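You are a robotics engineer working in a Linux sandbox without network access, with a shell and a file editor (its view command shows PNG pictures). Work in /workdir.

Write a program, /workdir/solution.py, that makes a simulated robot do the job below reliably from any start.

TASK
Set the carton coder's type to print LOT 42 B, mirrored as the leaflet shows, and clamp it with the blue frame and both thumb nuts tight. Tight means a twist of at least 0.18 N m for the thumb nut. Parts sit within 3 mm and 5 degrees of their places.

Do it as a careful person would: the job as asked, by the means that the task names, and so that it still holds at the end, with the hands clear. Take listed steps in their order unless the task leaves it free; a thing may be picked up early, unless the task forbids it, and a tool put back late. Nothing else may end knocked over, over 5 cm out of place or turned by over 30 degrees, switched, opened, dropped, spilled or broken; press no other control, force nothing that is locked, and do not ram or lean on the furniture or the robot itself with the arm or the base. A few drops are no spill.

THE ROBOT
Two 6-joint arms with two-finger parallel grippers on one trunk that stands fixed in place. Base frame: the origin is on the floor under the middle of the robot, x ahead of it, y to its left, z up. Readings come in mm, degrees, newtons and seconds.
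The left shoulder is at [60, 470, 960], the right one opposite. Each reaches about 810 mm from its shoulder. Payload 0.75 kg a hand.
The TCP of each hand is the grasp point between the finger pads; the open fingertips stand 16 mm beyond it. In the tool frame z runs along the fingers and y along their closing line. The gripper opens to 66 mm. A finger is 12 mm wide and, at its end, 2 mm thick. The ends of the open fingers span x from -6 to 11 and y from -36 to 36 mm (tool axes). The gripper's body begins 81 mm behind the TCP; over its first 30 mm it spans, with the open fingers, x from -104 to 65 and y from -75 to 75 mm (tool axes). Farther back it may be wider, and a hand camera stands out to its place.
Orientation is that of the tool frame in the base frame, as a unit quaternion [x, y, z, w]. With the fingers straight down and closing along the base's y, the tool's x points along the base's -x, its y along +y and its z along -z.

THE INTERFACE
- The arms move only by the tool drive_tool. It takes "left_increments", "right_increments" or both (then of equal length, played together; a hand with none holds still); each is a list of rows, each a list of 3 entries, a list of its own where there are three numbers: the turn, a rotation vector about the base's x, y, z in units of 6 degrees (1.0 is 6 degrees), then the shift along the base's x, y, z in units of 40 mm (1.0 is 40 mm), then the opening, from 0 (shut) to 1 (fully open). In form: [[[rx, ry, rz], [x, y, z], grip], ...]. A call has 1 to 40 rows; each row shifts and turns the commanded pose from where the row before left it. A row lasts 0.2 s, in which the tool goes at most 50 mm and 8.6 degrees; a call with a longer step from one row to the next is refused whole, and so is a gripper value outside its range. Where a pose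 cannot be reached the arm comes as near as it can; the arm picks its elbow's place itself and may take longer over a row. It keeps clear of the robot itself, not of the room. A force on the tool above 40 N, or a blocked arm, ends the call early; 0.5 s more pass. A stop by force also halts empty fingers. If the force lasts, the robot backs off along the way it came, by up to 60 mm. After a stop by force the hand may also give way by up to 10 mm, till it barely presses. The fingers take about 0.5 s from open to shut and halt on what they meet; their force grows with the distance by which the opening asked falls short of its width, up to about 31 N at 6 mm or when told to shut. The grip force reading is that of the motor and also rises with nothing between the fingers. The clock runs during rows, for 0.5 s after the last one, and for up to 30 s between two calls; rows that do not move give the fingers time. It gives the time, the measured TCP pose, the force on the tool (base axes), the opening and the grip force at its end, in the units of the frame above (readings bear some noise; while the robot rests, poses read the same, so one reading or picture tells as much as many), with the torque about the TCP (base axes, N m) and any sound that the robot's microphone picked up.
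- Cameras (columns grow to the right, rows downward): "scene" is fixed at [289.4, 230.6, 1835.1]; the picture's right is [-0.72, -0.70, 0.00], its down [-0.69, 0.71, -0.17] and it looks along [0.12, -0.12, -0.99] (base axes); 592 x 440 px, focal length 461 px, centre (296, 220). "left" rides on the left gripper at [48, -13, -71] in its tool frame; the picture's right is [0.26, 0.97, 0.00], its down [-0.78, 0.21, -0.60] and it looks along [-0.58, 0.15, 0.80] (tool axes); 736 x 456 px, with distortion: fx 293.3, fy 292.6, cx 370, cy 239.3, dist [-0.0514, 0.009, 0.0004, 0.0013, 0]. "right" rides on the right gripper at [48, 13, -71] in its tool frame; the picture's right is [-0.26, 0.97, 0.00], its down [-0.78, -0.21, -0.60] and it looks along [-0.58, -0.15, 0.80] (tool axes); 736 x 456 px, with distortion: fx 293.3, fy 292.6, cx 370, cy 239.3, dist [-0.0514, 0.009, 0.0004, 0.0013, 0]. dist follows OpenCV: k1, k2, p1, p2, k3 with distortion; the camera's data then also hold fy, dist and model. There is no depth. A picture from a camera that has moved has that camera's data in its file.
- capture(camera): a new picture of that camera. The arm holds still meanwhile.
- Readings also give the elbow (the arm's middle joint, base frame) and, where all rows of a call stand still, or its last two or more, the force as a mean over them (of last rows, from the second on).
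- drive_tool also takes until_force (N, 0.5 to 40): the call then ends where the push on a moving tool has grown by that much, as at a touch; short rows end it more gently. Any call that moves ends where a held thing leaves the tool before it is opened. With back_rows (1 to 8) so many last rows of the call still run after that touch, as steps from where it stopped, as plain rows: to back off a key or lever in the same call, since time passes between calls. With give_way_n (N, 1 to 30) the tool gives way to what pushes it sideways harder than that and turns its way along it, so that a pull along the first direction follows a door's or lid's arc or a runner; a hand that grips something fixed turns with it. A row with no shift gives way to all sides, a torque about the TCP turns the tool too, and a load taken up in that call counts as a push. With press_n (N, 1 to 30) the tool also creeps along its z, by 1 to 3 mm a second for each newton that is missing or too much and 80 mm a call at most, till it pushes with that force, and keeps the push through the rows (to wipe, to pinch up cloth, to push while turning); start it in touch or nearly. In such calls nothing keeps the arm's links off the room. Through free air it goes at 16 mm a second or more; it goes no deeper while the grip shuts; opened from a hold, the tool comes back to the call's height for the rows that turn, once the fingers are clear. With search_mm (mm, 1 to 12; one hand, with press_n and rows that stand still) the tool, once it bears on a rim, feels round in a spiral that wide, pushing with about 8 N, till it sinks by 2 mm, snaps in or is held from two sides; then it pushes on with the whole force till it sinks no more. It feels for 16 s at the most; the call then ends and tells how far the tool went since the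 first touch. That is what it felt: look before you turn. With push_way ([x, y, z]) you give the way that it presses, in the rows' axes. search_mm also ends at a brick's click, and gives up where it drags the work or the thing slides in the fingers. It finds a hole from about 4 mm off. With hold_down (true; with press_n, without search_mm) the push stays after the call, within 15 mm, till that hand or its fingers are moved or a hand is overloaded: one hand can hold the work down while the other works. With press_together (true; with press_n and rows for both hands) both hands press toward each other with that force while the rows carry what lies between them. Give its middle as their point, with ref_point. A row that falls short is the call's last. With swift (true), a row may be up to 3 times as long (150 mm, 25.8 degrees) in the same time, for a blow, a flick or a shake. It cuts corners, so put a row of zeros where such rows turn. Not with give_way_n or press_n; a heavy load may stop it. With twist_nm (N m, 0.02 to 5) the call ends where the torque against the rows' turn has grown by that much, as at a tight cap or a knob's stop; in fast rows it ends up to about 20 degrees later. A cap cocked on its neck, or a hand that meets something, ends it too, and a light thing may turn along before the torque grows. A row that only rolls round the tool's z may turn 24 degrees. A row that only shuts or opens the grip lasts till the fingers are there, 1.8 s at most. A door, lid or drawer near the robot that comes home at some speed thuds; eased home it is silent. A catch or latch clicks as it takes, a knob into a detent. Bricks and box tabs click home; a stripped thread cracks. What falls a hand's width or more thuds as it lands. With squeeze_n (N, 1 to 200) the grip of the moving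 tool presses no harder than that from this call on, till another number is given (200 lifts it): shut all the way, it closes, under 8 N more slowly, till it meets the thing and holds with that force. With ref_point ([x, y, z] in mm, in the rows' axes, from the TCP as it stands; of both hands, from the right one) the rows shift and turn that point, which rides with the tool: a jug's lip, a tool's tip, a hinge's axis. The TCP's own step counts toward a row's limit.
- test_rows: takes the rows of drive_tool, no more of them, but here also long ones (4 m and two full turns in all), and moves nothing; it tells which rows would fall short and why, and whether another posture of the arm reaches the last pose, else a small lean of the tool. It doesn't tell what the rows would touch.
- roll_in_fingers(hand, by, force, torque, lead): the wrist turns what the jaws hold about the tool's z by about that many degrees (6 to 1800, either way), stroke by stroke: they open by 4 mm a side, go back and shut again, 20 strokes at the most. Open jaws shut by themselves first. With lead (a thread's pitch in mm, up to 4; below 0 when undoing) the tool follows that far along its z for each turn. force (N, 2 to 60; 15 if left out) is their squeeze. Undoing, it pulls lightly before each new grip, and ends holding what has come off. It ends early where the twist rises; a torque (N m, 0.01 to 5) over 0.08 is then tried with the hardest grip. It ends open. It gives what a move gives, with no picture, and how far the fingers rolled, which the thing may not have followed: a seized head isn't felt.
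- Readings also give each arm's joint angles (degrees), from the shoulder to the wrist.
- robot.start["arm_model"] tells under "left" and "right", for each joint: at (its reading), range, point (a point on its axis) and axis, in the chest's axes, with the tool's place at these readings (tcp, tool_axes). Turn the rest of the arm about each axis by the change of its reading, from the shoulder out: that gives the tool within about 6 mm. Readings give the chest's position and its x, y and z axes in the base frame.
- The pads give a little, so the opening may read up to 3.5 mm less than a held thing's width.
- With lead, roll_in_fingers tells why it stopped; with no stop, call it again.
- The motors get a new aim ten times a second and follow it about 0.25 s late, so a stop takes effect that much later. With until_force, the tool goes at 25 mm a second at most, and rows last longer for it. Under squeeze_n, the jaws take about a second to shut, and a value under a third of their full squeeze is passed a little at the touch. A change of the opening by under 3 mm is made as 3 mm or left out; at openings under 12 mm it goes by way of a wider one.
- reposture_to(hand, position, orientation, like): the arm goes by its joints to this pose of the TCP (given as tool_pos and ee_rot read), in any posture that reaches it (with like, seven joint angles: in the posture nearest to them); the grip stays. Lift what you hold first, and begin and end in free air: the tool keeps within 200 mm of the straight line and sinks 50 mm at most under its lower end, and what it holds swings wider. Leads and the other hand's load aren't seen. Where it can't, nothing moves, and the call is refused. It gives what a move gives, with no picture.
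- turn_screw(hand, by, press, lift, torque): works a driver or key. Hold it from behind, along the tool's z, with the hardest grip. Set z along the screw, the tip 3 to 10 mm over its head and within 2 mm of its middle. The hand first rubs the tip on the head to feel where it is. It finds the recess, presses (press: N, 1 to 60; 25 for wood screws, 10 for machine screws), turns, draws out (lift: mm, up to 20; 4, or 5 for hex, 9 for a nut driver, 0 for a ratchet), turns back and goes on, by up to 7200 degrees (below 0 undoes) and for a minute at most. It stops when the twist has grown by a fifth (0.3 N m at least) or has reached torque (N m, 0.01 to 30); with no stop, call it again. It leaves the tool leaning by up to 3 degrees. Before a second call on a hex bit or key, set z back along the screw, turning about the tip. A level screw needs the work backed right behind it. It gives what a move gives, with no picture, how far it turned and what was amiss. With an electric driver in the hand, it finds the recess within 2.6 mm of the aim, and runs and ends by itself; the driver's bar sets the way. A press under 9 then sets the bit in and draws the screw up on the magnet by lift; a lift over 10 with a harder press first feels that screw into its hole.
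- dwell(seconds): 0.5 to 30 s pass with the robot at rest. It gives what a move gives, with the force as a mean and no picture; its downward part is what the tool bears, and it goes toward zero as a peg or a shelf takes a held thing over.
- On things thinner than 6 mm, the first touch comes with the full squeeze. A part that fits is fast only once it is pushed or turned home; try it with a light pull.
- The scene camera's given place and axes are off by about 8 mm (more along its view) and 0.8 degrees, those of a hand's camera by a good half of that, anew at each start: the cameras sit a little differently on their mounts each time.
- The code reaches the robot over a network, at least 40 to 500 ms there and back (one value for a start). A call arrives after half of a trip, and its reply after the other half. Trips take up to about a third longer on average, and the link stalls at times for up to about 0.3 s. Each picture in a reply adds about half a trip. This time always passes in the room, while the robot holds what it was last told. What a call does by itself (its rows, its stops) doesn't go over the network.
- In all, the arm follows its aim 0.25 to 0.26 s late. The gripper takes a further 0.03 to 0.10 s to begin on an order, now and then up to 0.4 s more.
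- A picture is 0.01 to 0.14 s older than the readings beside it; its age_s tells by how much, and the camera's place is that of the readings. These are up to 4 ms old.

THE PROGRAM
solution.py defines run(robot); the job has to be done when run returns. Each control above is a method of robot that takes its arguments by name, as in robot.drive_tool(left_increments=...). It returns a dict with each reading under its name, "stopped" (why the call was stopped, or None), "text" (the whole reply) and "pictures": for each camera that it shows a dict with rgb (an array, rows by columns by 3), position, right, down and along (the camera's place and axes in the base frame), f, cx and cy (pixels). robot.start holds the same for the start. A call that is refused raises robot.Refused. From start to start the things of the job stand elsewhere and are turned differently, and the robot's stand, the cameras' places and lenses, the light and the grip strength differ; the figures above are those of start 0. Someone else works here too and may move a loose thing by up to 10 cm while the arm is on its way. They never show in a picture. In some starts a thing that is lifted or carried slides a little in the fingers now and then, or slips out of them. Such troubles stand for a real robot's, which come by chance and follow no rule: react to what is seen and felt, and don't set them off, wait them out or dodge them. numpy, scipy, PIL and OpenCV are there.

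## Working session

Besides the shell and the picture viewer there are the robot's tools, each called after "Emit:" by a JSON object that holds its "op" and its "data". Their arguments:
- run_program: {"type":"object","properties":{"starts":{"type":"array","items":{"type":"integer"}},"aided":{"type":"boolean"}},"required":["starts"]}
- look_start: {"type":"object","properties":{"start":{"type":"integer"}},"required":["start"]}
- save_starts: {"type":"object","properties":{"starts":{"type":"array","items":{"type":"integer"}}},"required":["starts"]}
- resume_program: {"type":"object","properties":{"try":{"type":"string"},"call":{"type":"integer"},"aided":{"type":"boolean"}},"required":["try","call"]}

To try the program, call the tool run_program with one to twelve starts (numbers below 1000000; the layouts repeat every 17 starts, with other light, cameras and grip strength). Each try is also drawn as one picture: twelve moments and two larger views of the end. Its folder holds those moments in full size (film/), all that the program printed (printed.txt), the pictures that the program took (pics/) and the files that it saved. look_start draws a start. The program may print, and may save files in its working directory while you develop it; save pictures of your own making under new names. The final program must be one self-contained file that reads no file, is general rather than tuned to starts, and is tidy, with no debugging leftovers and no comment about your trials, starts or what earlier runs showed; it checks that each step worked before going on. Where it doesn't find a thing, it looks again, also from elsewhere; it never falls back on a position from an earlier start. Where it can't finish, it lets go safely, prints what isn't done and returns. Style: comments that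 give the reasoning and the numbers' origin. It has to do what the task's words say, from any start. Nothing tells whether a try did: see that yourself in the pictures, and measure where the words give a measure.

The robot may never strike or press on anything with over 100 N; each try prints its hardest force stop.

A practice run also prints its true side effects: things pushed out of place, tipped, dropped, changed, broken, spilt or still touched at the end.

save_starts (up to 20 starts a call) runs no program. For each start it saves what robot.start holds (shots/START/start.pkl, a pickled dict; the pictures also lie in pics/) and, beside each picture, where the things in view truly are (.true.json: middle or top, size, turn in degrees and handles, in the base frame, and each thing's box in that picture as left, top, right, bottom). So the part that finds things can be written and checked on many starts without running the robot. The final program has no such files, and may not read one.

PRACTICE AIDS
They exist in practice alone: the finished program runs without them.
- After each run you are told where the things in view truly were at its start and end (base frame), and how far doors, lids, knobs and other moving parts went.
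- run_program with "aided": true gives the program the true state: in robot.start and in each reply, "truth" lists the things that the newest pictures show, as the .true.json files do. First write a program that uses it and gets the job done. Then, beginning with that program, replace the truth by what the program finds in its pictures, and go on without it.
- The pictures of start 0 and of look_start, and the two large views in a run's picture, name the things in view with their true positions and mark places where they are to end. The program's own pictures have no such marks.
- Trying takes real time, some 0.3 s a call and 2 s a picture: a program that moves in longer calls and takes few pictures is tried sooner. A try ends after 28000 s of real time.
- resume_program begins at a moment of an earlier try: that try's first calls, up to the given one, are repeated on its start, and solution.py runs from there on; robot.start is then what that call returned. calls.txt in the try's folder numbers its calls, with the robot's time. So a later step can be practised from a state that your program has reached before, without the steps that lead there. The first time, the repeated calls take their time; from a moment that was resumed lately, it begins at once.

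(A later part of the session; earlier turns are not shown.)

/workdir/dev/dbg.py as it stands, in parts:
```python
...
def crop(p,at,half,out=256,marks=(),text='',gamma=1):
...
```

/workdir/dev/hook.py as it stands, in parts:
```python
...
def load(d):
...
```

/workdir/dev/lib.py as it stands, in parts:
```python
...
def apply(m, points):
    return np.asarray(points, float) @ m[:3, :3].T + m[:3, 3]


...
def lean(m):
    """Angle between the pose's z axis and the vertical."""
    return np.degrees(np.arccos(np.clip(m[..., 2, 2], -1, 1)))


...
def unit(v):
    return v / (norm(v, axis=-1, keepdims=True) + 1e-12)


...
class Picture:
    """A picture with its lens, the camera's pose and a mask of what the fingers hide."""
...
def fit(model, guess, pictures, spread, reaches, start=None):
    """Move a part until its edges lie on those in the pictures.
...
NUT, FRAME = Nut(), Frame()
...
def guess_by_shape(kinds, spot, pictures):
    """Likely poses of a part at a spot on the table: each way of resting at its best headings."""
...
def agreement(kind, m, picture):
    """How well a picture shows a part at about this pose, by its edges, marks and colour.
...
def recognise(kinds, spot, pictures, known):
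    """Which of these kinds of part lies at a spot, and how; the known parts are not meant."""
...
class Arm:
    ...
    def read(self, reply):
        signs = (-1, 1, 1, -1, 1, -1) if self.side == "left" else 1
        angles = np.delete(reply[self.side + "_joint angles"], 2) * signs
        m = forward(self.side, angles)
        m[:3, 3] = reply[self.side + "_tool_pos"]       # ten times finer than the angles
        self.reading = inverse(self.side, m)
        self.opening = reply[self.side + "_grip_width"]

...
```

```bash
cd /workdir && cat src/d_arm.py; cat dev/t_drop.py; cat dev/hook.py
```

```text
# ---------------------------------------------------------------- one arm and its camera

FULL_OPENING = 66.0
# Corners of the finger on the tool's +y side, with its pad at y = 0.
FINGER = np.array([(8, 0, 15), (-2, 0, 15), (8.5, 1.9, 15), (20, 27.6, -43), (-30, 8, -64),
                   (22, 8, -64), (29, 60, -46), (-30, 60, -70)], float)
FINGER_EDGES = edges_between([(14.21, 14.74, -14), (7, -0.1, 14.9), (-1.3, -0.2, 14)],
                             [(8.48, 1.89, 15), (-1, -0.21, 14.54), (-15.74, 3.89, -25)], "black", 1.5)


def on_finger(points, opening, sign):
    return (points + (0, opening / 2, 0)) * (1, sign, 1)


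def step_sizes(tools):
    """Shifts and turns from each pose of a sequence to the next."""
    turns = Rotation.from_matrix(tools[1:, :3, :3] @ np.swapaxes(tools[:-1, :3, :3], 1, 2))
    return np.diff(tools[:, :3, 3], axis=0), np.degrees(turns.as_rotvec())


def between(a, b, count=12):
    """Poses on the straight way from a to b."""
    step = six(inv(a) @ b)
    return np.array([a @ pose(*step * t) for t in np.linspace(0, 1, count)])


def lag_terms(q, ways):
    """The factors of each joint's sag and friction: 1, load, way of turning, way times load.

    The load is the torque of the arm's weight, about 1 with the links held out level.
    """
    forearm = about(1, q[1] + q[2])
    hand = forearm @ about(2, q[3]) @ about(1, q[4])
    moment = np.cross(hand[:, 2], (0, 0, -1))
    elbow = forearm[0, 2] + 0.25 * hand[0, 2]
    shoulder = 0.6 * np.sin(np.radians(q[1] + CRANK)) + 0.5 * elbow
    load = np.array([0, shoulder, elbow, moment @ forearm[:, 2], moment @ hand[:, 1], 0])
    return np.array([np.ones(6), load, ways, ways * abs(load)])


# Degrees of lag for each of these factors and each joint, as measured on this type of arm.
TYPICAL_LAG = np.array([(0, 0.05, 0, 0, 0, 0), (0, -1.42, -0.5, -0.5, -0.48, 0),
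                        (0.34, 0.1, 0.35, 0.1, 0.08, 0.28), (0, 0.68, 0.07, 0, 0, 0)])
STIFFNESS = np.array([80, 80, 80, 10, 10, 10])       # N m a radian: torque read against lag


class Arm:
    """Moves one arm in true poses: its readings corrected by the calibrated joint offsets.

    Each joint comes to rest behind its command by a sag plus or minus its friction,
    according to the way it last turned.  Both are learnt from every free move (with a
    Kalman filter) and added to the commands.
    """

    def __init__(self, robot, side):
        self.robot, self.side = robot, side
        self.offsets = np.zeros(6)
        self.read(robot.start)
        self.mount = inv(self.tool) @ Picture(robot.start["pictures"][side]).camera
        self.lag = TYPICAL_LAG.copy()
        self.lag_doubt = np.diag(np.repeat([0.1, 0.15, 0.06, 0.07], 6) ** 2)
        self.aim = None              # the command, as joint angles; None while it isn't known
        self.grip = 1.0
        self.held = self.hold = None     # the part in the fingers and its pose in the tool frame
        self.grip_index = None           # which of its kind's grips that is
        self.parked = False
        self.finger_mount = self.window = None      # set by measure_mount

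    def read(self, reply):
        signs = (-1, 1, 1, -1, 1, -1) if self.side == "left" else 1
        angles = np.delete(reply[self.side + "_joint angles"], 2) * signs
        m = forward(self.side, angles)
        m[:3, 3] = reply[self.side + "_tool_pos"]       # ten times finer than the angles
        self.reading = inverse(self.side, m)
        self.opening = reply[self.side + "_grip_width"]

    @property
    def joints(self):
        return self.reading + self.offsets

    @property
    def tool(self):
        return forward(self.side, self.joints)

    # ---- moving

    def call(self, control, **arguments):
        try:
            reply = getattr(self.robot, control)(**arguments)
        except self.robot.Refused as refusal:
            raise Trouble(f"the {self.side} arm refused a move: {refusal}") from None
        self.read(reply)
        return reply

    def command(self, m):
        """Set the command outright (drive_tool only adds to it), so that it is known."""
        self.call("reposture_to", hand=self.side, position=m[:3, 3].tolist(),
                  orientation=Rotation.from_matrix(m[:3, :3]).as_quat().tolist())
        self.aim = inverse(self.side, m)
        self.lag[0] = TYPICAL_LAG[0]         # this term had taken up the drift of the old command
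        self.lag_doubt[:6, :6] += 0.15 ** 2 * np.eye(6)

    def drive(self, rows, **limits):
        reply = self.call("drive_tool", **{self.side + "_increments": rows}, **limits)
        why = reply["stopped"] or "out of reach" * ("out of reach" in reply["text"])
        if why:
            self.aim = None
            raise (Resisted if "torque grew" in why else Trouble)(f"the {self.side} arm halted: {why}")

    def send(self, aims, **limits):
        """Play joint commands as rows."""
        chain = [self.aim]
        for aim in aims:
            shift, turn = step_sizes(forward(self.side, [chain[-1], aim]))
            pieces = 1 + int(max(norm(shift) / 47, norm(turn) / 8.1))    # a row: 50 mm, 8.6 degrees
            chain += list(np.linspace(chain[-1], aim, pieces + 1)[1:])
        rows = [[(turn / 6).tolist(), (shift / 40).tolist(), self.grip]
                for shift, turn in zip(*step_sizes(forward(self.side, chain)))]
        self.aim = None
        for first in range(0, len(rows), 40):
            self.drive(rows[first:first + 40], **limits)
        self.aim = chain[-1]

    def lag_at(self, q, ways):
        return (self.lag * lag_terms(q, ways + np.zeros(6))).sum(0)

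    def hold_here(self):
        """After the robot has changed the command by itself, make it the present pose."""
        self.command(forward(self.side, self.reading + self.lag_at(self.joints, 0)))

    def aims_along(self, path, pace, ways):
        """Joint commands for a dense path of true joint angles, and the ways the joints end on."""
        shifts, turns = step_sizes(forward(self.side, path))
        rows = np.r_[0, np.cumsum(np.maximum(norm(shifts, axis=1) / 42, norm(turns, axis=1) / 7.6))] / pace
        # Easing out makes the joints stop alike each time, which the learnt lag relies on.
        steps = [0.4] + [1] * int(np.ceil(rows[-1] - 1.3)) + [0.6, 0.24, 0.06, 0]
        aims, before = [], path[0]
        for mark in np.cumsum(steps) / sum(steps) * rows[-1]:
            q = np.array([np.interp(mark, rows, column) for column in path.T])
            ways = np.clip(ways + (q - before) / 0.1, -1, 1)
            aims.append(q - self.offsets + self.lag_at(q, ways))
            before = q
        return aims, ways

    @property
    def ways(self):
        """Where each joint stands within its friction, from -1 to 1."""
        sag, full = self.lag_at(self.joints, 0), self.lag_at(self.joints, 1)
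        return np.clip((self.aim - self.reading - sag) / np.maximum(full - sag, 0.05), -1, 1)

    def follow(self, path, pace=1.0, free=True, **limits):
        """Go along a path of true joint angles; `free` if it ends touching nothing."""
        self.parked = False
        if self.aim is None:
            self.hold_here()
        aims, ways = self.aims_along(path, pace, self.ways)
        self.send(aims, **limits)
        if free and norm(self.miss(forward(self.side, path[-1]))) < 7:
            self.learn_lag(path[-1], ways)
        elif free:
            note("far off", self.miss(forward(self.side, path[-1])))
            self.aim = None

    def jacobian(self, q):
        """The tool's shift and turn for a degree of each joint."""
        return np.hstack(step_sizes(forward(self.side, q + 0.01 * np.tri(7, 6, -1)))).T / 0.01

    def pressing(self, newtons):
        """What to add to the joint angles to push straight down.

        Merely aiming too deep would also push the hand outward, by half as much.
        """
        levers = np.degrees(self.jacobian(self.joints)[2]) / 1000
        return -np.degrees(newtons * levers / STIFFNESS)

    def learn_lag(self, q, ways):
        jacobian = self.jacobian(q)
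        h = jacobian @ np.hstack([np.diag(term) for term in lag_terms(q, ways)])
        noise = np.diag([0.6] * 3 + [0.2] * 3) ** 2        # the robot's rounding of its command
        self.lag_doubt[:6, :6] += 0.03 ** 2 * np.eye(6)
        gain = self.lag_doubt @ h.T @ inv(h @ self.lag_doubt @ h.T + noise)
        self.lag += (gain @ jacobian @ (q - self.joints)).reshape(4, 6)
        self.lag_doubt -= gain @ h @ self.lag_doubt

    def line(self, target, pace=0.4, free=True):
        self.follow(inverse(self.side, between(self.tool, target)), pace, free)

    def wring(self, path, **limits):
        """Turn something that guides the hand, without making up for the joints' lag.

        The stop on twist is dependable only in rows that all turn about the same axis.
        """
        if self.aim is None:
            self.hold_here()
        self.send(self.aim + path[1:] - path[0], **limits)

    def relax(self):
        """Stop pushing, so that the hand does not spring aside when the jaws open."""
        if self.aim is not None:
            self.send([self.reading + self.lag_at(self.joints, 0)])

    def miss(self, target):
        """How far the pads are from where the target pose has them."""
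        return apply(self.tool, PAD) - apply(target, PAD)

    def settle(self, target, within=1.2):
        """Close in on a pose.  The robot rounds its command to about 1 mm, so that is the limit."""
        for _ in range(4):
            if norm(self.miss(target) * (1, 1, 0.7)) < within:
                break
            self.line(target)
        if norm(self.miss(target)) > within + 3:
            raise Trouble(f"the {self.side} hand is held up {norm(self.miss(target)):.0f} mm from its aim")

    def set_opening(self, opening):
        self.grip = min(opening / FULL_OPENING, 1.0)
        self.drive([[[0, 0, 0], [0, 0, 0], self.grip]] * 2)

    def shut_on(self, name, width):
        """Grip a thing of this width; the pads give up to 3.5 mm."""
        self.set_opening(0)
        if not width - 4.5 < self.opening < width + 1.5:
            raise Trouble(f"the jaws shut to {self.opening:.0f} mm on the {name}, not to {width:.0f}")

    # ---- seeing

    def look(self):
        """A new picture, with the fingers masked and the camera at its calibrated place."""
        picture = Picture(self.robot.capture(camera=self.side)["pictures"][self.side])
        picture.camera = self.mount
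        for sign in (-1, 1):
            picture.hide(on_finger(FINGER, self.opening, sign))
        picture.arm, picture.reading = self, self.reading
        picture.camera = self.tool @ self.mount
        return picture

    def measure_mount(self):
        """Find where the camera sits on the hand from the outline of the open fingers."""
        fingers = [Edges(on_finger(FINGER_EDGES.points, self.opening, sign),
                         FINGER_EDGES.ways * (sign, 1, sign), "black") for sign in (-1, 1)]
        picture = Picture(self.robot.capture(camera=self.side)["pictures"][self.side])
        picture.camera = self.mount
        starts = np.mgrid[-12:13:6, -12:13:6, -12:13:8].reshape(3, -1).T      # three times the usual error
        found = max((fit(lambda _: fingers, pose(*start), [picture], (6, 6, 6, 0.3, 0.3, 0.3), (16, 8, 4, 2))
                     for start in starts), key=lambda f: f.count)
        if found.share < 0.75:           # one finger alone makes up to 0.65
            return False
        self.mount = self.finger_mount = inv(found.pose) @ self.mount
        self.window = picture            # what the camera can see, in the tool frame
        picture.camera = self.mount
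        for sign in (-1, 1):
            picture.hide(on_finger(FINGER, FULL_OPENING, sign))
        return True

    def would_see(self, tools, points):
        """For each tool pose, which of the points the camera would have in view."""
        return self.window.sees((points - tools[:, None, :3, 3]) @ tools[:, :3, :3])


# ---------------------------------------------------------------- reach and room

def lattice(xs, ys, zs, radius):
    return [(x, y, z, radius) for x in xs for y in ys for z in zs]


# The hand as balls (x, y, z, radius) in the tool frame.  One finger, as FINGER:
FINGER_BALLS = np.array(
    lattice((-2, 3, 8), [1], [15], 1) + lattice((-3, 3, 8), [2.7], [8], 2.4)
    + lattice((-5, 1, 7), [5], [-1], 4) + lattice((-6, 7), [8.5], [-13], 6.5)
    + lattice((-9, 8), [13], [-28], 9) + lattice((-12, 10), [19], [-46], 13)
    + lattice((-14, 12), [25], [-68], 18))
# The slide rail, the camera, the box on the other side of the hand, the motor and the wrist:
HAND_BALLS = np.array(
    lattice((-25, 25), (-57, -19, 19, 57), [-98], 24) + lattice([50], (-14, 14), [-84], 24)
    + lattice((-72, -98), (-17, 17), [-126], 25) + lattice([0], [0], (-150, -200), 50))

BERTH = 8.0          # the body keeps this much farther off than the fingers: the type board's height

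Obstacle = namedtuple("Obstacle", "into half")      # a box: base-to-box transform, half sizes


def obstacle(m, corners):
    low, high = corners.min(0), corners.max(0)
    return Obstacle(inv(m @ pose(*(low + high) / 2)), (high - low) / 2)


def distance(points, obstacles):
    """From each point to the nearest obstacle; below zero inside one."""
    flat = np.reshape(points, (-1, 3))
    nearest = np.full(len(flat), np.inf)
    for into, half in obstacles:
        x, y, z = (abs(apply(into, flat)) - half).T
        outside = np.sqrt(x.clip(0) ** 2 + y.clip(0) ** 2 + z.clip(0) ** 2)
        nearest = np.minimum(nearest, outside + np.maximum(np.maximum(x, y), z).clip(None, 0))
    return nearest.reshape(np.shape(points)[:-1])


def clearance(tools, opening, obstacles, load=()):
    """For each tool pose, the least gap between the obstacles and the hand with its load."""
    balls = np.vstack([(FINGER_BALLS + (0, opening / 2, 0, 0)) * (1, sign, 1, 1) for sign in (-1, 1)]
                      + [HAND_BALLS + (0, 0, 0, BERTH)] + [(*corner, 0) for corner in load])
    centres = balls[:, :3] @ np.swapaxes(tools[:, :3, :3], 1, 2) + tools[:, None, :3, 3]
    return (distance(centres, obstacles) - balls[:, 3]).min(1, initial=np.inf)


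# The joints' ranges less 3 to 5 degrees for their lag.  The elbow (straight at 11 degrees)
# and the wrist (straight at 0) are kept bent, as the arm loses a direction there.
JOINT_LOW = np.array([-170, -100, 36, -170, 10, -171])
JOINT_HIGH = np.array([170, 66, 170, 170, 122, 171])
JOINT_EASE = np.array([10, 5, 14, 10, 12, 10])


def strain(arm, tools):
    """0 for poses that the arm takes with ease, 1 a joint at its limit, infinite beyond."""
    q = inverse(arm.side, tools) - arm.offsets
    room = np.minimum(q - JOINT_LOW, JOINT_HIGH - q) / JOINT_EASE
    return np.where((room > 0).all(-1), ((1 - room).clip(0) ** 2).sum(-1), np.inf)
def run(robot):
    "whole job without tightening; parts are let fall at random moments of carrying"
    rng=np.random.default_rng(int(abs(robot.start['left_tool_pos'][0])*10)+int(open('/workdir/tmp/n.txt').read()));drive=Arm.drive;count={}
    def dropping(arm,rows,**k):
        key=len(job.fitted)
        far=norm(np.sum([r[1] for r in rows],0)[:2])*40
        if arm.held and arm.grip==0 and count.get(key,0)<1 and far>25 and rng.random()<.8:
            count[key]=count.get(key,0)+1;n=int(rng.integers(0,max(1,len(rows)-4)))
            rows=[[*r[:2],0 if i<n else min(1,(arm.opening+14)/66)] for i,r in enumerate(rows[:n+2])]+[[[0,0,0],[0,0,0],min(1,(arm.opening+14)/66)]]*2
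            drive(arm,rows);drive(arm,[[[0,0,0],[0,0,0],0]]*2);arm.aim=None
            note('DROP',arm.held.kind.name,apply(inv(job.holder),arm.tool[:3,3]).round(),arm.opening)
            raise Trouble('test drop')
        drive(arm,rows,**k)
    Arm.drive=dropping
    job=Job(robot);job.tighten=job.tight.append
    import builtins;globals()['print']=lambda s:0 if 'test drop' in str(s) else builtins.print(str(s)[:110])
    job.find_holder();job.survey(pictures=[p for p,_,_ in job.sightings])
    try: job.work();print('ALL DONE')
    except Trouble as t: print('GAVE UP %s'%t)
    job.withdraw()
"development only: logs every call, lets a log be replayed"
import pickle,time,numpy as np,sys
np.set_printoptions(suppress=True,precision=2,linewidth=200)
class Rec:
    def __init__(s,r):
        s.r=r;s.Refused=r.Refused;s.start=r.start;s.f=open('log.pkl','wb');s.n=0;s.t=0;s.truth={};s.put('start',{},r.start)
    def put(s,name,k,r):
        import cv2
        if isinstance(r,dict):
            r=dict(r);s.t=r.get('time',s.t);s.last=r
            for t in r.get('truth',[]): s.truth[t['name']+(str(t['centre']) if 'nut' in t['name'] else '')]=t
            r['pictures']={c:dict(p,rgb=cv2.imencode('.png',np.asarray(p['rgb']),[16,1])[1]) for c,p in r.get('pictures',{}).items()}
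        pickle.dump((name,k,r),s.f);s.f.flush()
    def __getattr__(s,name):
        def call(**k):
            s.n+=1
            try: r=getattr(s.r,name)(**k)
            except s.r.Refused as e: s.put(name,k,str(e));raise
            s.put(name,k,r)
            ex=[l for l in r['text'].split('\n') if not l.startswith(('left_','right_','chest','time','left joints','right joints','stops so'))]
            if name!='capture' and (ex or r['stopped']) and 'torque grew' not in r['text']: s.note('REPLY',name,r['stopped'],ex)
            return r
        return call
def wrap(run,G):
    def run2(robot):
        rec=robot if hasattr(type(robot),'replay') else Rec(robot);out=open('out.txt','w')
        def note(*a):
            if isinstance(a[0],str) and a[0]=='STATE': save(G,a[1],'state%d.pkl'%rec.n);a=a[:1]+a[2:]
            if isinstance(a[0],str) and a[0]=='PIC':
                import dbg,cv2,os
                if a[1]!='sight': pickle.dump((rec.n,a[1],{k:v for k,v in vars(a[2]).items() if k not in('arm','channels')},[(m.__self__.name,p) for m,p in a[5]],a[2].arm.tool,dict(rec.truth) if rec is not robot else 0),open('near.pkl','ab'))
                cv2.imwrite('v%04d%s.jpg'%(rec.n,a[1]),dbg.crop(a[2],a[3],a[4],400,a[5],'%d %s'%(rec.n,a[1]),.8));return
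            if isinstance(a[0],str) and a[0]=='VIEWS':
                pickle.dump((rec.n,a[1],[{k:v for k,v in vars(p).items() if k not in('arm','channels')} for p in a[2]],*a[3:],dict(rec.truth) if rec is not robot else 0),open('views.pkl','ab'));return
            if isinstance(a[0],str) and a[0]=='TRU':
                arm,goal,hold=a[1:4];inv=np.linalg.inv
                Y=[t for t in rec.last.get('truth',[]) if 'nut' in t['name'] and np.linalg.norm(t['centre']-goal[:3,3])<50]
                a=('TW',*a[4:],rec.last[arm.side+'_wrist_torque'][2],rec.last[arm.side+'_finger_force'],Y[0]['yaw'] if Y else 'nan',G['six'](inv(goal)@arm.tool@hold)[:3].round(1),arm.opening)
            print('[%d %.0fs]'%(rec.n,rec.t),*['%.2f'%x if isinstance(x,(float,np.floating)) else x for x in a],file=out,flush=True)
        G['note']=rec.note=note;G['REC']=rec
        try: return run(rec)
        except Exception:
            import traceback;e=sys.exc_info();note('CRASH',repr(e[1]),'\n',[(f.name,f.lineno) for f in traceback.extract_tb(e[2])][1:])
            if rec is robot: raise End('crash') from e[1]
    return run2
def load(d):
    import cv2
    f=open(d+'/log.pkl','rb')
    while 1:
        try: name,k,r=pickle.load(f)
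        except EOFError: return
        if isinstance(r,dict):
            for p in r['pictures'].values(): p['rgb']=cv2.imdecode(p['rgb'],1)
        yield name,k,r
class End(BaseException): pass
class Replay:
    replay=True
    class Refused(Exception): pass
    def __init__(s,d,stop=1e9): s.L=load(d);s.last=s.start=next(s.L)[2];s.n=0;s.t=0;s.stop=stop
    def __getattr__(s,name):
        def call(**k):
            e=next(s.L,None);s.n+=1
            if e is None or e[0]!=name or s.n>s.stop: raise End((s.n,name))
            if isinstance(e[2],str): raise s.Refused(e[2])
            s.t=e[2].get('time',s.t);s.last=e[2];return e[2]
        return call
def save(G,obj,f):
    names={id(v):k for k,v in G.items() if isinstance(v,type) and v.__module__ not in('builtins',) and k!='Rotation' or k in('NUT','FRAME','REC')}
    names.update({id(v):'B:'+k for k,v in G['BLOCKS'].items()})
    class P(pickle.Pickler):
        def persistent_id(s,o):
            if isinstance(o,G['Picture']): o.channels={}
            return names.get(id(o))
    P(open(f,'wb')).dump(obj)
def restore(G,run,n):
    import glob
    class U(pickle.Unpickler):
        def persistent_load(s,k): return G['BLOCKS'][k[2:]] if k.startswith('B:') else G.get(k)
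    return U(open(sorted(glob.glob(f'/workdir/runs/*{run}'))[-1]+f'/state{n}.pkl','rb')).load()
```

```bash
cd /workdir && cp -r src tmp/src_034 && ls runs | tail -30 && cat dev/ed.py dev/tru.py o w v build.py && cat dev/t_res.py && ls dev tmp | head -150 && df -h . | tail -1
```

```text
028_start4
028_start5
028_start6
028_start7
028_start8
029_start7
030_start7
031_start1
031_start12
031_start13
031_start14
031_start15
031_start16
031_start5
031_start8
032_start1
032_start10
032_start12
032_start14
032_start16
032_start27
032_start3
032_start9
033_start12
034_start11
034_start25
034_start27
034_start3
034_start4
034_start40
def sub(f,a,b):
    f='/workdir/src/'+f+'.py';s=open(f).read();assert s.count(a)==1,(f,s.count(a),a[:60]);open(f,'w').write(s.replace(a,b))
def span(f,a,z,b):
    "replace from a up to (not including) z"
    f='/workdir/src/'+f+'.py';s=open(f).read();assert s.count(a)==1,(f,s.count(a),a[:60]);i=s.index(a);j=s.index(z,i+1) if z else len(s);open(f,'w').write(s[:i]+b+s[j:])
import sys,glob,pickle,numpy as np
# tru.py RUN a b name... : true holder-local places at each call
d=sorted(glob.glob('/workdir/runs/*'+sys.argv[1]))[-1];a,b=int(sys.argv[2]),int(sys.argv[3])
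f=open(d+'/log.pkl','rb');n=-1;H=None;last=None
while n<b:
    try: name,k,r=pickle.load(f)
    except EOFError: break
    n+=1
    if not isinstance(r,dict): continue
    for t in r.get('truth',[]):
        if t['name']=='type holder': H=t
    if n>=a:
        y=np.radians(H['yaw']);R=np.array([[np.cos(y),np.sin(y),0],[-np.sin(y),np.cos(y),0],[0,0,1]])
        o=[(t['name'][:10],(R@(np.array(t['centre'])-H['centre'])+(45,0,22)).round(1).tolist(),(t['yaw']-H['yaw'])%360,t.get('tilt')) for t in r.get('truth',[]) if any(w in t['name'] for w in sys.argv[4:])]
        if o!=last: print(n,name[:5],*o)
        last=o
#!/bin/bash
# o RUN [grep -v pattern] [tail]
d=$(ls -d /workdir/runs/*$1 | tail -1); echo "== $d"
grep -Ev "\] (holder|${2:-zzzz})" $d/out.txt | sed -E 's/array\(//g; s/ +/ /g; s/\[ /[/g' | cut -c1-170 | tail -${3:-200}
#!/bin/bash
# w RUN a b [grep -v]
./o $1 "TW|at grip|STATE|REPLY|${4:-zzz}" 9000 | awk -F'[][ ]' -v a=$2 -v b=$3 '$2>=a && $2<=b' | sed -E 's/^\[([0-9]+) [0-9]+s\]/\1/'
#!/usr/bin/env python3
# v RUN|dry pattern cols [size]  -> tmp/a.png
import sys,glob,re,cv2,numpy as np
d='/workdir/tmp/dry' if sys.argv[1]=='dry' else sorted(glob.glob('/workdir/runs/*'+sys.argv[1]))[-1]
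F=[f for f in sorted(glob.glob(d+'/v*.jpg')) if re.search(sys.argv[2],f.split('/')[-1])];c=int(sys.argv[3]);s=int(sys.argv[4]) if len(sys.argv)>4 else 400
I=[cv2.resize(cv2.imread(f),(s,s),interpolation=cv2.INTER_AREA) for f in F]
while len(I)%c:I.append(I[0]*0)
cv2.imwrite('/workdir/tmp/a.png',np.vstack([np.hstack(I[i:i+c]) for i in range(0,len(I),c)]));print(len(F))
import glob,sys
# usage: build.py [dev tail file]   -> dev/lib.py (plain) and solution.py
src='\n\n'.join(open(f).read() for f in sorted(glob.glob('/workdir/src/*.py')))
open('/workdir/dev/lib.py','w').write(src+'\ndef note(*a): print(*a)\n')
if len(sys.argv)>1:
    tail='' if sys.argv[1]=='final' else '\n\n'+''.join(open(f).read() for f in sys.argv[1:] if f!='dev')+'\nimport sys;sys.path.insert(0,"/workdir/dev")\nimport hook\nrun=hook.wrap(run,globals())\n'
    if sys.argv[1]=='final': src=''.join(l for l in src.splitlines(True) if 'note(' not in l)
    open('/workdir/solution.py','w').write(src+tail)
def resumed(robot):
    import hook
    r,n=open('/workdir/tmp/resume.txt').read().split();j=hook.restore(globals(),r,int(n));REC.n=int(n);return j
def run(robot):
    j=resumed(robot);j.work();note('STATE',j)
dev:
__pycache__
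calls.py
dbg.py
dry.py
ed.py
feas.py
hook.py
kin.py
lib.py
moves.py
replay.py
seats.py
t_drop.py
t_nut.py
t_nut2.py
t_nut3.py
t_res.py
t_seat.py
t_survey.py
t_tru.py
t_tw.py
tru.py
truth.py
tw.py
vis.py

tmp:
E3l.pkl
K020_start0.pkl
K020_start3.pkl
P017_start10.pkl
P017_start23.pkl
P017_start5.pkl
a.png
b.png
b017_start10.png
b017_start23.png
b017_start5.png
b1.pkl
b1.py
b2.py
blocks.pkl
c1.pkl
c1.py
c2.pkl
c2.py
dry
e.py
e1.py
e2.py
e3.py
e4.py
e5.py
f1.py
f10.py
f40.py
fr.py
g1.py
g2.py
g3.py
g4.py
glyph1.npy
glyph2.npy
glyph4.npy
glyph7.npy
glyphA.npy
glyphB.npy
glyphLOT.npy
h0.py
h1.pkl
h1.py
h2.py
h3.py
h4.py
k0.py
k1.py
k2.py
k3.py
k4.py
k5.py
kp.py
l1.py
lag.pkl
lag0.py
lag1.py
lag2.py
lst.py
m0.py
m0.txt
m1.py
m1.txt
m2.py
n.txt
o.txt
p0.py
r.py
r0.py
resume.txt
s0.py
s1.py
s2.py
scenes0.png
scenes1.png
scenes2.png
src_025
src_028
src_032
src_034
v1.py
v2.py
/dev/vda        252G   32G   51G  39% /
```

```bash
cd /workdir && cat tmp/v2.py | head -50; cat > tmp/nv.py <<'E'
import sys,glob,pickle,numpy as np,os
sys.path.insert(0,'/workdir/dev')
out=[]
for d in sorted(glob.glob('/workdir/runs/0[23]*')):
    if not os.path.exists(d+'/views.pkl') or not os.path.exists(d+'/log.pkl'): continue
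    V=[];f=open(d+'/views.pkl','rb')
    while 1:
        try: v=pickle.load(f)
        except EOFError: break
        if len(v)>=6 and v[3]=='dark': V.append(v)
    want={v[0] for v in V};T={};f=open(d+'/log.pkl','rb');n=-1;cur={}
    while want and n<max(want):
        try: name,k,r=pickle.load(f)
        except EOFError: break
        n+=1
        if isinstance(r,dict):
            for t in r.get('truth',[]):
                if 'nut' in t['name']: cur[t['name']+str(t.get('id',''))]=t
            if n in want: T[n]=[t for t in r.get('truth',[]) if 'nut' in t['name']]
    for v in V: out.append((d[-11:],v[0],v[1],v[2],v[4],T.get(v[0]),[t for k,t in v[5].items() if 'nut' in k] if v[5] else []))
    print(d,len(V))
pickle.dump(out,open('tmp/nutviews.pkl','wb'))
print(out[-1][5])
E
python3 tmp/nv.py | tail -40
```

```text
import sys;sys.path.insert(0,'/workdir/dev')
from vis import *
mo=pickle.load(open('tmp/c2.pkl','rb'))
ims=[]
for s,n in [(9,'left'),(23,'right'),(9,'right')]:
    PS=[p for p in caps(f'010_start{s}',n) if p.tag=='g']
    E=mo[s,n][0]
    for p in (PS[3],PS[0],PS[1]):
        w=p.r[n+'_grip_width']
        P=np.vstack([(np.linspace(a,b,25)+[0,w/2,0])*[1,sg,1] for sg in(-1,1) for a,b in [((8.5,1.9,15),(20,27.6,-43)),((-1.3,0,14),(-30,8,-64))]])
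        p.rgb=(255*(p.rgb/255)**.6).astype(np.uint8)
        ims.append(cv2.resize(draw(p,p.proj(tf(inv(E),P)),1),None,fx=.7,fy=.7,interpolation=3))
grid(ims,3,'tmp/a.png')
/workdir/runs/026_start0 2
/workdir/runs/026_start1 5
/workdir/runs/026_start10 14
/workdir/runs/026_start11 4
/workdir/runs/026_start2 3
/workdir/runs/026_start4 34
/workdir/runs/026_start5 3
/workdir/runs/026_start6 54
/workdir/runs/028_start1 17
/workdir/runs/028_start13 6
/workdir/runs/028_start14 6
/workdir/runs/028_start4 4
/workdir/runs/028_start5 2
/workdir/runs/028_start6 2
/workdir/runs/028_start7 9
/workdir/runs/028_start8 43
/workdir/runs/031_start1 2
/workdir/runs/031_start12 3
/workdir/runs/031_start13 6
/workdir/runs/031_start14 2
/workdir/runs/031_start15 3
/workdir/runs/031_start16 2
/workdir/runs/031_start5 8
/workdir/runs/031_start8 9
/workdir/runs/032_start1 2
/workdir/runs/032_start10 7
/workdir/runs/032_start12 7
/workdir/runs/032_start14 2
/workdir/runs/032_start16 2
/workdir/runs/032_start27 14
/workdir/runs/032_start3 15
/workdir/runs/032_start9 3
/workdir/runs/034_start11 10
/workdir/runs/034_start25 8
/workdir/runs/034_start27 32
/workdir/runs/034_start3 11
/workdir/runs/034_start4 33
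/workdir/runs/034_start40 27
[{'name': 'thumb nut', 'centre': [745.0, 144.0, 764.0], 'size': [26.0, 26.0, 24.0], 'yaw': -65.0, 'tilt': 66, 'foot_top_z': [745.0, 784.0]}, {'name': 'thumb nut', 'centre': [542.0, -61.0, 799.0], 'size': [26.0, 26.0, 24.0], 'yaw': -141.0, 'tilt': 180, 'foot_top_z': [787.0, 811.0]}]
```

```bash
cd /workdir && python3 build.py && cat > tmp/ne.py <<'E'
import sys,pickle,numpy as np
sys.path.insert(0,'/workdir/dev')
from lib import *
np.set_printoptions(suppress=True,precision=1,linewidth=200)
V=pickle.load(open('tmp/nutviews.pkl','rb'))
def pic(d):
    p=Picture.__new__(Picture);p.__dict__.update(d);p.channels={};return p
from multiprocessing import Pool
def one(i):
    run,n,spot,views,H,T,hist=V[i]
    P=[pic(v) for v in views]
    part=recognise([NUT],spot,P,[])
    c=(T or [])+hist[-2:]
    t=min(c,key=lambda t:norm(np.array(t['centre'])[:2]-spot[:2]),default=None)
    if t is None or norm(np.array(t['centre'])[:2]-spot[:2])>18: t=None
    return i,run,n,part.score,lean(part.pose),apply(part.pose,NUT.corners)[:,2].min()-H[2,3],t and (t.get('tilt',0),(part.middle-t['centre']).round(1),t['centre'][2]-H[2,3]),apply(inv(H),spot)[:2].round()
if __name__=='__main__':
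    R=Pool(2).map(one,range(len(V)))
    pickle.dump(R,open('tmp/ne.pkl','wb'))
    good=0
    for i,run,n,s,l,low,t,loc in R:
        if t and abs(l-t[0])<8 and s>.7 and norm(t[1])<5: good+=1;continue
        if not t and s<.5: continue
        print(i,run,n,'%.2f lean %d low %.1f'%(s,l,low),t and 'TRUE %d %s %.0f'%t,loc)
    print(good,'good of',sum(bool(r[6]) for r in R))
E
OMP_NUM_THREADS=1 python3 tmp/ne.py
```

```text
0 /026_start0 76 0.94 lean 0 low 0.9 TRUE 0 [  5.4 -10.1   0.7] 12 [-333.   -4.]
1 /026_start0 78 0.88 lean 0 low 0.1 TRUE 0 [ 4.  -8.5 -0.1] 12 [-237.  -78.]
7 026_start10 74 0.91 lean 0 low 1.1 TRUE 0 [9.9 4.1 0.5] 13 [  61. -186.]
8 026_start10 74 0.89 lean 0 low -1.6 TRUE 0 [ 6.5  2.4 -2.2] 13 [-163.  -52.]
9 026_start10 96 0.88 lean 2 low -0.7 TRUE 0 [ 9.1  2.8 -1.1] 13 [  67. -180.]
10 026_start10 113 0.83 lean 2 low 0.2 TRUE 0 [ 9.1  3.7 -0.2] 13 [  67. -184.]
11 026_start10 138 0.82 lean 2 low -0.1 TRUE 0 [ 9.3  2.7 -0.5] 13 [  67. -180.]
12 026_start10 149 0.93 lean 0 low -0.2 TRUE 0 [ 9.5  2.9 -0.7] 13 [  67. -182.]
13 026_start10 162 0.92 lean 1 low 0.0 TRUE 0 [ 9.5  2.9 -0.5] 13 [  67. -182.]
14 026_start10 177 0.88 lean 0 low 0.3 TRUE 0 [ 9.2  3.4 -0.3] 13 [  69. -184.]
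15 026_start10 192 0.89 lean 0 low 0.3 TRUE 0 [ 9.4  3.5 -0.3] 13 [  69. -184.]
16 026_start10 207 0.89 lean 0 low 0.1 TRUE 0 [ 9.2  3.3 -0.4] 13 [  69. -184.]
17 026_start10 222 0.88 lean 0 low 0.1 TRUE 0 [ 9.1  3.2 -0.5] 13 [  69. -184.]
18 026_start10 237 0.89 lean 1 low -0.1 TRUE 0 [ 8.9  3.  -0.6] 13 [  69. -184.]
19 026_start10 252 0.89 lean 0 low -0.2 TRUE 0 [ 9.1  3.2 -0.8] 13 [  69. -184.]
20 026_start10 267 0.88 lean 0 low 0.4 TRUE 0 [ 9.2  3.5 -0.2] 13 [  69. -184.]
22 026_start11 77 0.89 lean 1 low -2.6 TRUE 0 [-0.7  4.8 -2.8] 12 [-323.   12.]
24 026_start11 138 0.89 lean 1 low -2.4 TRUE 0 [-0.8  4.3 -2.6] 12 [-323.   12.]
26 /026_start2 73 0.91 lean 1 low -0.4 TRUE 0 [-4.1  3.6 -2.6] 14 [-249.  -34.]
65 /026_start6 71 0.93 lean 0 low -0.8 TRUE 0 [ 3.3  4.7 -2.7] 14 [-13. -74.]
66 /026_start6 71 0.84 lean 3 low -1.1 TRUE 0 [ 2.8  5.3 -2.8] 14 [-119.   36.]
67 /026_start6 398 0.74 lean 89 low -0.4 TRUE 90 [ 2.5  7.3 -1.9] 14 [-167.   94.]
73 /026_start6 440 0.82 lean 89 low -0.1 TRUE 90 [ 3.4  7.1 -1.6] 14 [-171.   92.]
75 /026_start6 479 0.76 lean 89 low -0.2 TRUE 90 [ 2.9  7.2 -1.7] 14 [-171.   92.]
79 /026_start6 520 0.78 lean 90 low -0.3 TRUE 90 [ 2.5  7.  -1.9] 14 [-171.   90.]
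80 /026_start6 535 0.79 lean 88 low 0.5 TRUE 90 [ 2.7  7.  -1.1] 14 [-171.   92.]
81 /026_start6 550 0.77 lean 89 low -0.4 TRUE 90 [ 2.7  7.  -1.9] 14 [-171.   94.]
82 /026_start6 552 0.52 lean 97 low 7.6 None [-243.  106.]
87 /026_start6 592 0.81 lean 90 low -1.3 TRUE 90 [ 2.8  7.5 -2.7] 14 [-171.   96.]
91 /026_start6 636 0.67 lean 91 low -0.0 TRUE 90 [ 3.   7.6 -1.2] 14 [-171.   92.]
95 /026_start6 677 0.75 lean 89 low -0.2 TRUE 90 [ 2.6  7.1 -1.7] 14 [-169.   92.]
100 /026_start6 718 0.85 lean 87 low -1.4 TRUE 90 [ 2.  6. -3.] 14 [-171.   90.]
103 /026_start6 761 0.69 lean 64 low 1.0 TRUE 90 [ 3.7  8.  -1.6] 14 [-171.   92.]
107 /026_start6 806 0.75 lean 89 low 0.2 TRUE 90 [ 2.5  7.3 -1.4] 14 [-171.   92.]
111 /026_start6 849 0.72 lean 89 low -0.6 TRUE 90 [ 2.9  7.2 -2.1] 14 [-173.   92.]
115 /026_start6 888 0.75 lean 89 low -0.9 TRUE 90 [ 2.7  6.9 -2.5] 14 [-171.   92.]
158 /028_start7 78 0.53 lean 63 low -4.2 None [-249.  108.]
207 /028_start8 775 0.88 lean 4 low 0.3 TRUE 0 [ 5.   0.2 -1. ] 14 [ 91. -92.]
211 031_start12 69 0.64 lean 66 low 8.1 TRUE 0 [ 1.5 -8.1  5.5] 14 [-263. -192.]
224 031_start16 63 0.91 lean 3 low -0.5 TRUE 0 [-6.3  2.  -0.9] 13 [-263.  -68.]
225 031_start16 65 0.85 lean 2 low -0.2 TRUE 0 [-6.4  2.1 -0.7] 13 [-261.   44.]
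232 /031_start5 87 0.53 lean 65 low -4.6 None [-261.  103.]
238 /031_start8 82 0.30 lean 60 low 15.8 TRUE 0 [ 2.7 -4.9 13.8] 14 [-313. -188.]
245 032_start10 70 0.86 lean 2 low -1.4 TRUE 0 [ 7.1  2.6 -1.2] 12 [-163.  -52.]
246 032_start10 73 0.92 lean 2 low 0.5 TRUE 0 [9.6 2.9 0.6] 12 [  65. -186.]
247 032_start10 133 0.83 lean 1 low 0.4 TRUE 0 [8.2 2.6 0.4] 12 [-159.  -56.]
248 032_start10 154 0.91 lean 1 low 0.6 TRUE 0 [8.5 2.9 0.7] 12 [-163.  -58.]
249 032_start10 256 0.93 lean 0 low -0.3 TRUE 0 [ 9.7  3.3 -0.3] 12 [  65. -182.]
251 032_start10 261 0.94 lean 1 low -0.4 TRUE 0 [ 8.4  3.1 -0.3] 12 [-161.  -54.]
252 032_start12 72 0.90 lean 2 low -0.4 TRUE 0 [-1.1  5.8 -2.7] 14 [-65. -76.]
253 032_start12 72 0.55 lean 100 low -14.2 None [-267.  100.]
256 032_start12 80 0.53 lean 6 low -13.4 None [-241.  106.]
258 032_start12 86 0.91 lean 0 low 1.3 TRUE 0 [-2.   4.5 -1.1] 14 [-279. -192.]
261 032_start16 63 0.85 lean 5 low 0.6 TRUE 0 [-7.5  2.9 -0.1] 13 [-265.  -64.]
262 032_start16 67 0.90 lean 2 low 0.1 TRUE 0 [-7.   2.2 -1. ] 13 [-265.   46.]
263 032_start27 59 0.92 lean 3 low -0.3 TRUE 0 [10.4  1.5  0.9] 11 [  67. -182.]
264 032_start27 59 0.89 lean 1 low -0.9 TRUE 0 [10.7  1.   0.1] 11 [-163.  -56.]
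265 032_start27 74 0.92 lean 3 low -0.4 TRUE 0 [10.4  1.   0.8] 11 [  65. -182.]
266 032_start27 89 0.89 lean 3 low -0.3 TRUE 0 [10.9  1.3  0.9] 11 [  63. -184.]
267 032_start27 110 0.94 lean 1 low -1.5 TRUE 0 [10.8  0.9 -0.5] 11 [  65. -182.]
268 032_start27 129 0.93 lean 3 low -0.4 TRUE 0 [11.3  0.5  0.9] 11 [  65. -180.]
269 032_start27 146 0.90 lean 1 low -1.1 TRUE 0 [10.9  1.3 -0.2] 11 [  65. -182.]
270 032_start27 161 0.96 lean 1 low -0.7 TRUE 0 [10.5  1.   0.3] 11 [  65. -182.]
271 032_start27 180 0.94 lean 2 low -0.6 TRUE 0 [10.2  0.8  0.5] 11 [  65. -182.]
272 032_start27 199 0.95 lean 1 low -1.0 TRUE 0 [10.4  1.   0. ] 11 [  65. -182.]
273 032_start27 218 0.95 lean 0 low -0.6 TRUE 0 [10.5  1.2  0.3] 11 [  65. -182.]
274 032_start27 237 0.95 lean 3 low -1.1 TRUE 0 [10.   0.9  0.1] 11 [  63. -182.]
275 032_start27 256 0.95 lean 1 low -0.8 TRUE 0 [10.3  1.   0.2] 11 [  65. -182.]
276 032_start27 275 0.95 lean 3 low -0.9 TRUE 0 [10.2  0.7  0.3] 11 [  65. -182.]
303 034_start11 552 0.88 lean 90 low 0.0 TRUE 90 [ 1.6  5.1 -0.8] 13 [-63.  94.]
311 034_start25 577 0.95 lean 0 low -12.1 None [-159.   58.]
312 034_start25 622 0.89 lean 89 low 0.7 TRUE 90 [4.9 1.6 0.3] 13 [-173.  -50.]
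313 034_start27 57 0.93 lean 3 low -1.3 TRUE 0 [11.   0.  -0.4] 11 [  67. -182.]
314 034_start27 57 0.93 lean 0 low 0.3 TRUE 0 [11.1  0.8  0.9] 11 [-165.  -56.]
315 034_start27 87 0.88 lean 0 low 0.4 TRUE 0 [10.7  0.6  1. ] 11 [  63. -182.]
318 034_start27 174 0.75 lean 8 low -5.8 TRUE 150 [ 7.4  0.3 -9.3] 16 [-189.  -88.]
319 034_start27 252 0.74 lean 6 low -8.8 TRUE 150 [  7.6   0.6 -12.6] 16 [-191.  -88.]
320 034_start27 325 0.82 lean 1 low -7.5 TRUE 150 [  7.3   1.3 -11.7] 16 [-189.  -88.]
321 034_start27 418 0.94 lean 2 low -0.4 TRUE 0 [11.3  0.4  0.4] 11 [  61. -184.]
322 034_start27 516 0.85 lean 0 low -13.8 TRUE 180 [ 11.    0.3 -13.1] 11 [141. -92.]
323 034_start27 553 0.92 lean 65 low -0.6 TRUE 66 [10.4  0.6  0.2] 10 [171.  44.]
324 034_start27 588 0.95 lean 89 low -1.0 TRUE 90 [10.9  0.6  0.1] 11 [  19. -176.]
325 034_start27 639 0.87 lean 3 low -4.7 TRUE 180 [  9.6   0.6 -11.7] 19 [ -91. -102.]
326 034_start27 667 0.83 lean 178 low -0.0 TRUE 180 [10.7  0.4  0.8] 11 [ -89. -178.]
335 034_start27 815 0.86 lean 90 low 1.0 TRUE 90 [11.8 -0.2  2.1] 11 [-67. 158.]
336 034_start27 891 0.93 lean 90 low 2.4 TRUE 90 [9.8 0.4 3.5] 11 [-57. 158.]
337 034_start27 904 0.89 lean 90 low 2.6 TRUE 90 [10.   1.2  3.8] 11 [-55. 156.]
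338 034_start27 947 0.51 lean 96 low -9.1 None [-257.   92.]
339 034_start27 951 0.54 lean 65 low -7.4 None [-259.  108.]
363 /034_start4 346 0.90 lean 10 low 0.1 TRUE 0 [-4.4 -2.1 -0.7] 14 [-159.  -46.]
365 /034_start4 461 0.84 lean 4 low -12.1 None [-131.  -92.]
367 /034_start4 499 0.93 lean 1 low -12.5 None [-135.  -92.]
388 /034_start4 947 0.75 lean 84 low -5.4 TRUE 66 [-3.6 -0.1 -6. ] 13 [-137.  152.]
391 034_start40 120 0.77 lean 0 low -12.4 TRUE 180 [  3.4   4.2 -13. ] 13 [-11. -60.]
393 034_start40 209 0.82 lean 178 low 0.3 TRUE 180 [ 3.5  3.9 -0.2] 13 [-15. -58.]
395 034_start40 361 0.72 lean 1 low -12.2 TRUE 180 [  4.1   4.1 -12.7] 13 [-11. -58.]
400 034_start40 678 0.76 lean 0 low -13.6 TRUE 180 [  3.2   3.9 -14.2] 13 [-11. -58.]
162 good of 249
```

```bash
cd /workdir && cat > tmp/ne2.py <<'E'
exec(open('tmp/ne.py').read().split('def one')[0])
import dbg
R=pickle.load(open('tmp/ne.pkl','rb'))
ims=[]
for i in [311,318,320,322,325,326,365,391,211,238,388,103]:
    run,n,spot,views,H,T,hist=V[i]
    P=[pic(v) for v in views]
    G=guess_by_shape([NUT],spot,P);o=[]
    for part in G:
        for _ in range(2): part.pose = fit(part.kind.edges, part.pose, P, (3, 3, 3, 4, 4, 6), (4, 2)).pose
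        part.score = np.mean([agreement(part.kind, part.pose, p) for p in P])
        o.append('%.2f/%d/%.0f'%(part.score,lean(part.pose),apply(part.pose,NUT.corners)[:,2].min()-H[2,3]))
    print(i,R[i][6] and R[i][6][0],[round(np.degrees(np.arccos(unit(p.camera[:3,3]-spot)[2]))) for p in P],*sorted(o)[::-1])
    ims+=[dbg.crop(p,spot+(0,0,12),35,200,[],str(i),.6) for p in P]
cv2.imwrite('tmp/a.png',np.vstack([np.hstack(ims[i:i+8]) for i in range(0,24,8)]))
E
OMP_NUM_THREADS=1 python3 tmp/ne2.py
```

```text
311 None [16, 12] 0.95/178/2 0.95/0/-12 0.68/46/-9 0.65/48/-7 0.53/94/-12 0.51/92/-11
318 150 [2, 20] 0.78/175/7 0.75/8/-6 0.58/66/6 0.57/59/2 0.56/88/6 0.47/90/3
320 150 [11, 12] 0.82/177/6 0.82/1/-7 0.65/54/-2 0.61/58/-1 0.58/85/5 0.50/90/-3
322 180 [18, 15] 0.90/179/0 0.85/0/-14 0.63/54/-10 0.56/102/-9 0.44/78/0 0.44/63/9
325 180 [14, 13] 0.93/177/9 0.87/3/-5 0.72/51/-1 0.71/46/-2 0.50/91/-4 0.45/82/4
326 180 [32, 34] 0.93/178/-0 0.76/7/-14 0.73/109/-8 0.69/109/-8 0.67/54/-10 0.65/58/-10
365 None [33, 7] 0.93/177/2 0.84/4/-12 0.65/61/-7 0.64/61/-6 0.63/77/-2 0.46/92/1
391 180 [12, 24] 0.85/178/1 0.77/0/-12 0.62/114/-7 0.61/46/-4 0.60/54/-1 0.53/105/-6
211 0 [46, 31] 0.64/66/8 0.63/65/7 0.59/73/10 0.52/88/11 0.52/6/-2 0.34/175/1
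238 0 [17, 28] 0.31/177/14 0.30/60/16 0.21/61/15 0.17/96/19 0.16/90/18 0.11/7/9
388 66 [30, 18] 0.75/84/-5 0.74/83/-5 0.73/81/-4 0.70/76/-2 0.60/12/-10 0.58/172/-2
103 90 [15, 16] 0.69/64/1 0.57/68/1 0.51/88/-15 0.51/174/5 0.50/89/-16 0.48/3/-8
```

View /workdir/tmp/a.png

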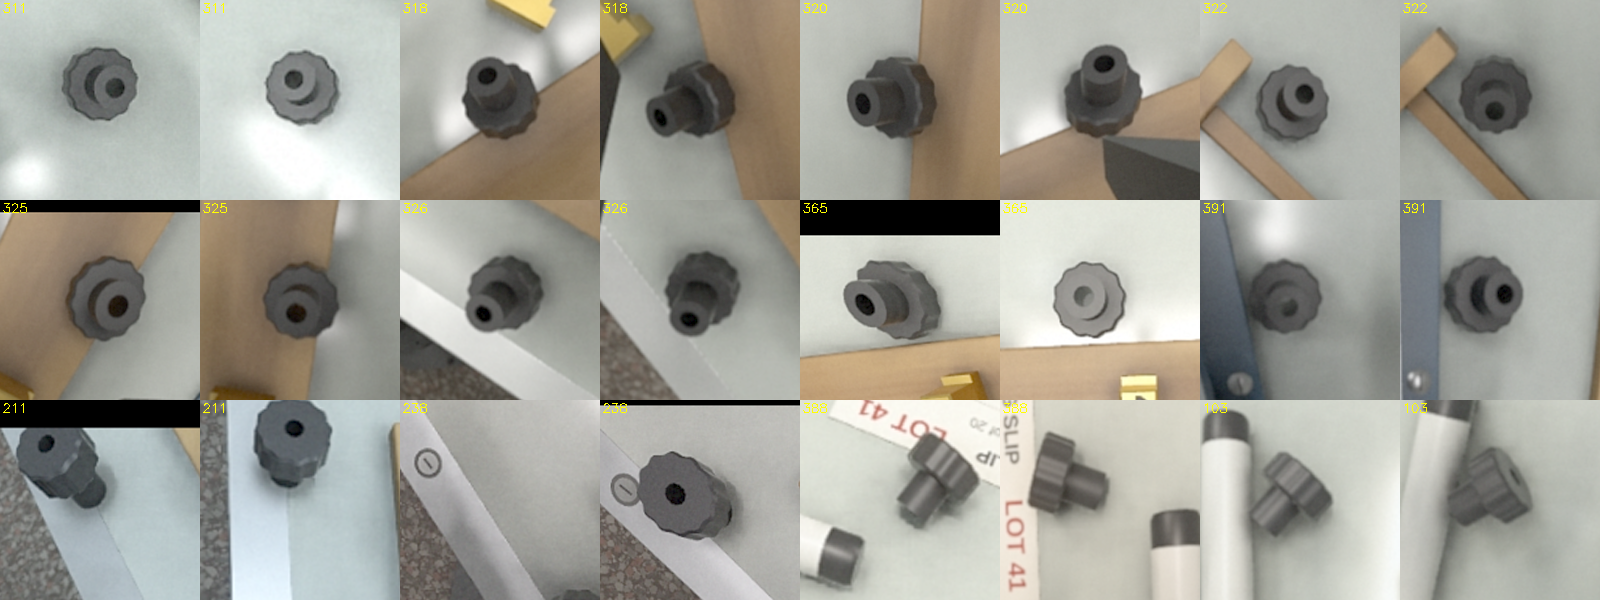

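```bash
cd /workdir && grep -h "measure nut" runs/03*/out.txt | awk '{print $5}' | sort | uniq -c | tr '\n' ';' ; echo; for k in LOT " 4 " " 2 " " B " frame; do echo "$k:" $(grep -h "measure" runs/03*/out.txt | grep "measure *$k" | awk '{print $5}' | sort | head -14 | tr '\n' ' '); done; python3 - <<'E'
import glob,re
for k in ('nut','frame'):
  o=[]
  for f in sorted(glob.glob('/workdir/runs/03*/out.txt')):
    L=open(f).read().split('\n');cur=None
    for i,l in enumerate(L):
        if ' hold ' in l: cur=l.split()[3]
        if ' seat ' in l and cur==k and ' seat ' not in L[i+1]:
            v=[float(x) for x in re.findall(r'-?\d+\.\d*',l.split('seat')[1])];o.append('%s:%.1f,%.1f'%(f.split('/')[-2][1:3]+'_'+f.split('start')[1].split('/')[0],(v[0]**2+v[1]**2)**.5,v[2]))
  print(k,*o)
import cv2,numpy as np
I=[cv2.imread(glob.glob('/workdir/shots/%d/pics/*scene.png'%s)[0]) for s in (0,4,27)]
cv2.imwrite('/workdir/tmp/a.png',np.hstack(I))
E
```

```text
      2 0.62;      1 0.64;      1 0.67;      1 0.68;      2 0.69;      1 0.70;      2 0.75;      2 0.76;      1 0.77;      7 0.78;      2 0.79;      3 0.81;      1 0.82;      2 0.83;      2 0.84;      2 0.85;      3 0.86;      1 0.87;      1 0.88;      2 0.89;      3 0.90;      1 0.91;      3 0.92;      3 0.93;      1 0.94;      2 0.95;      1 0.96;      3 0.97;      3 0.98;     27 1.00;
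LOT: 0.58 0.61 0.63 0.78 0.85 0.86 0.86 0.87 0.87 0.88 0.89 0.90 0.91 0.91
 4 : 0.65 0.68 0.75 0.77 0.81 0.83 0.85 0.85 0.85 0.87 0.87 0.88 0.88 0.89
 2 : 0.79 0.80 0.82 0.83 0.83 0.84 0.87 0.88 0.89 0.90 0.90 0.90 0.91 0.91
 B : 0.71 0.78 0.78 0.78 0.84 0.85 0.86 0.87 0.88 0.89 0.89 0.89 0.90 0.90
frame: 0.97 0.97 0.98 0.98 0.98 0.98 0.99 0.99 0.99 1.00 1.00 1.00 1.00 1.00
nut 31_1:1.6,1.8 31_1:1.2,0.6 31_13:0.1,0.4 31_13:1.3,-0.1 31_14:0.9,0.7 31_15:2.2,1.1 31_15:1.6,-0.5 31_16:1.5,1.1 31_16:1.0,0.3 31_5:1.4,-0.1 31_5:0.5,1.0 31_8:2.1,1.8 31_8:1.4,0.5 32_1:0.8,0.2 32_1:0.4,0.6 32_10:0.5,1.4 32_10:0.9,0.3 32_12:0.5,1.1 32_12:0.8,-0.2 32_14:1.8,1.7 32_14:0.5,-0.0 32_16:0.3,1.1 32_16:1.2,0.7 32_9:0.9,0.2 32_9:0.6,0.9 33_12:0.4,0.5 33_12:0.9,0.6 33_12:2.4,-1.2 33_12:0.6,-0.1 33_12:1.0,0.2 33_12:2.1,1.5 33_12:0.2,0.9 33_12:1.0,0.4 33_12:1.3,0.2 34_11:0.8,-1.1 34_11:0.3,-0.4 34_25:1.6,-6.0 34_25:0.2,-0.3 34_27:0.9,-6.5 34_27:0.6,-1.6 34_27:4.2,-2.2 34_3:0.2,-1.0 34_3:0.7,-0.9 34_4:0.4,-1.0 34_4:0.8,-4.9 34_4:3.0,-1.7 34_40:0.8,-7.4
frame 31_1:1.8,-1.0 31_13:1.7,-0.1 31_14:1.0,-0.5 31_15:1.4,-1.6 31_16:1.1,0.5 31_5:1.4,1.6 31_8:0.6,-0.3 32_1:1.9,1.4 32_10:1.5,-0.3 32_12:1.4,-0.5 32_14:1.4,0.1 32_16:1.0,0.4 32_9:1.1,15.4 32_9:3.5,15.9 32_9:7.1,12.8 32_9:0.8,-2.0 34_11:1.2,-2.1 34_25:1.0,-0.4 34_27:1.5,1.8 34_3:1.0,-0.0 34_4:1.2,-0.9 34_40:0.3,-0.7
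```

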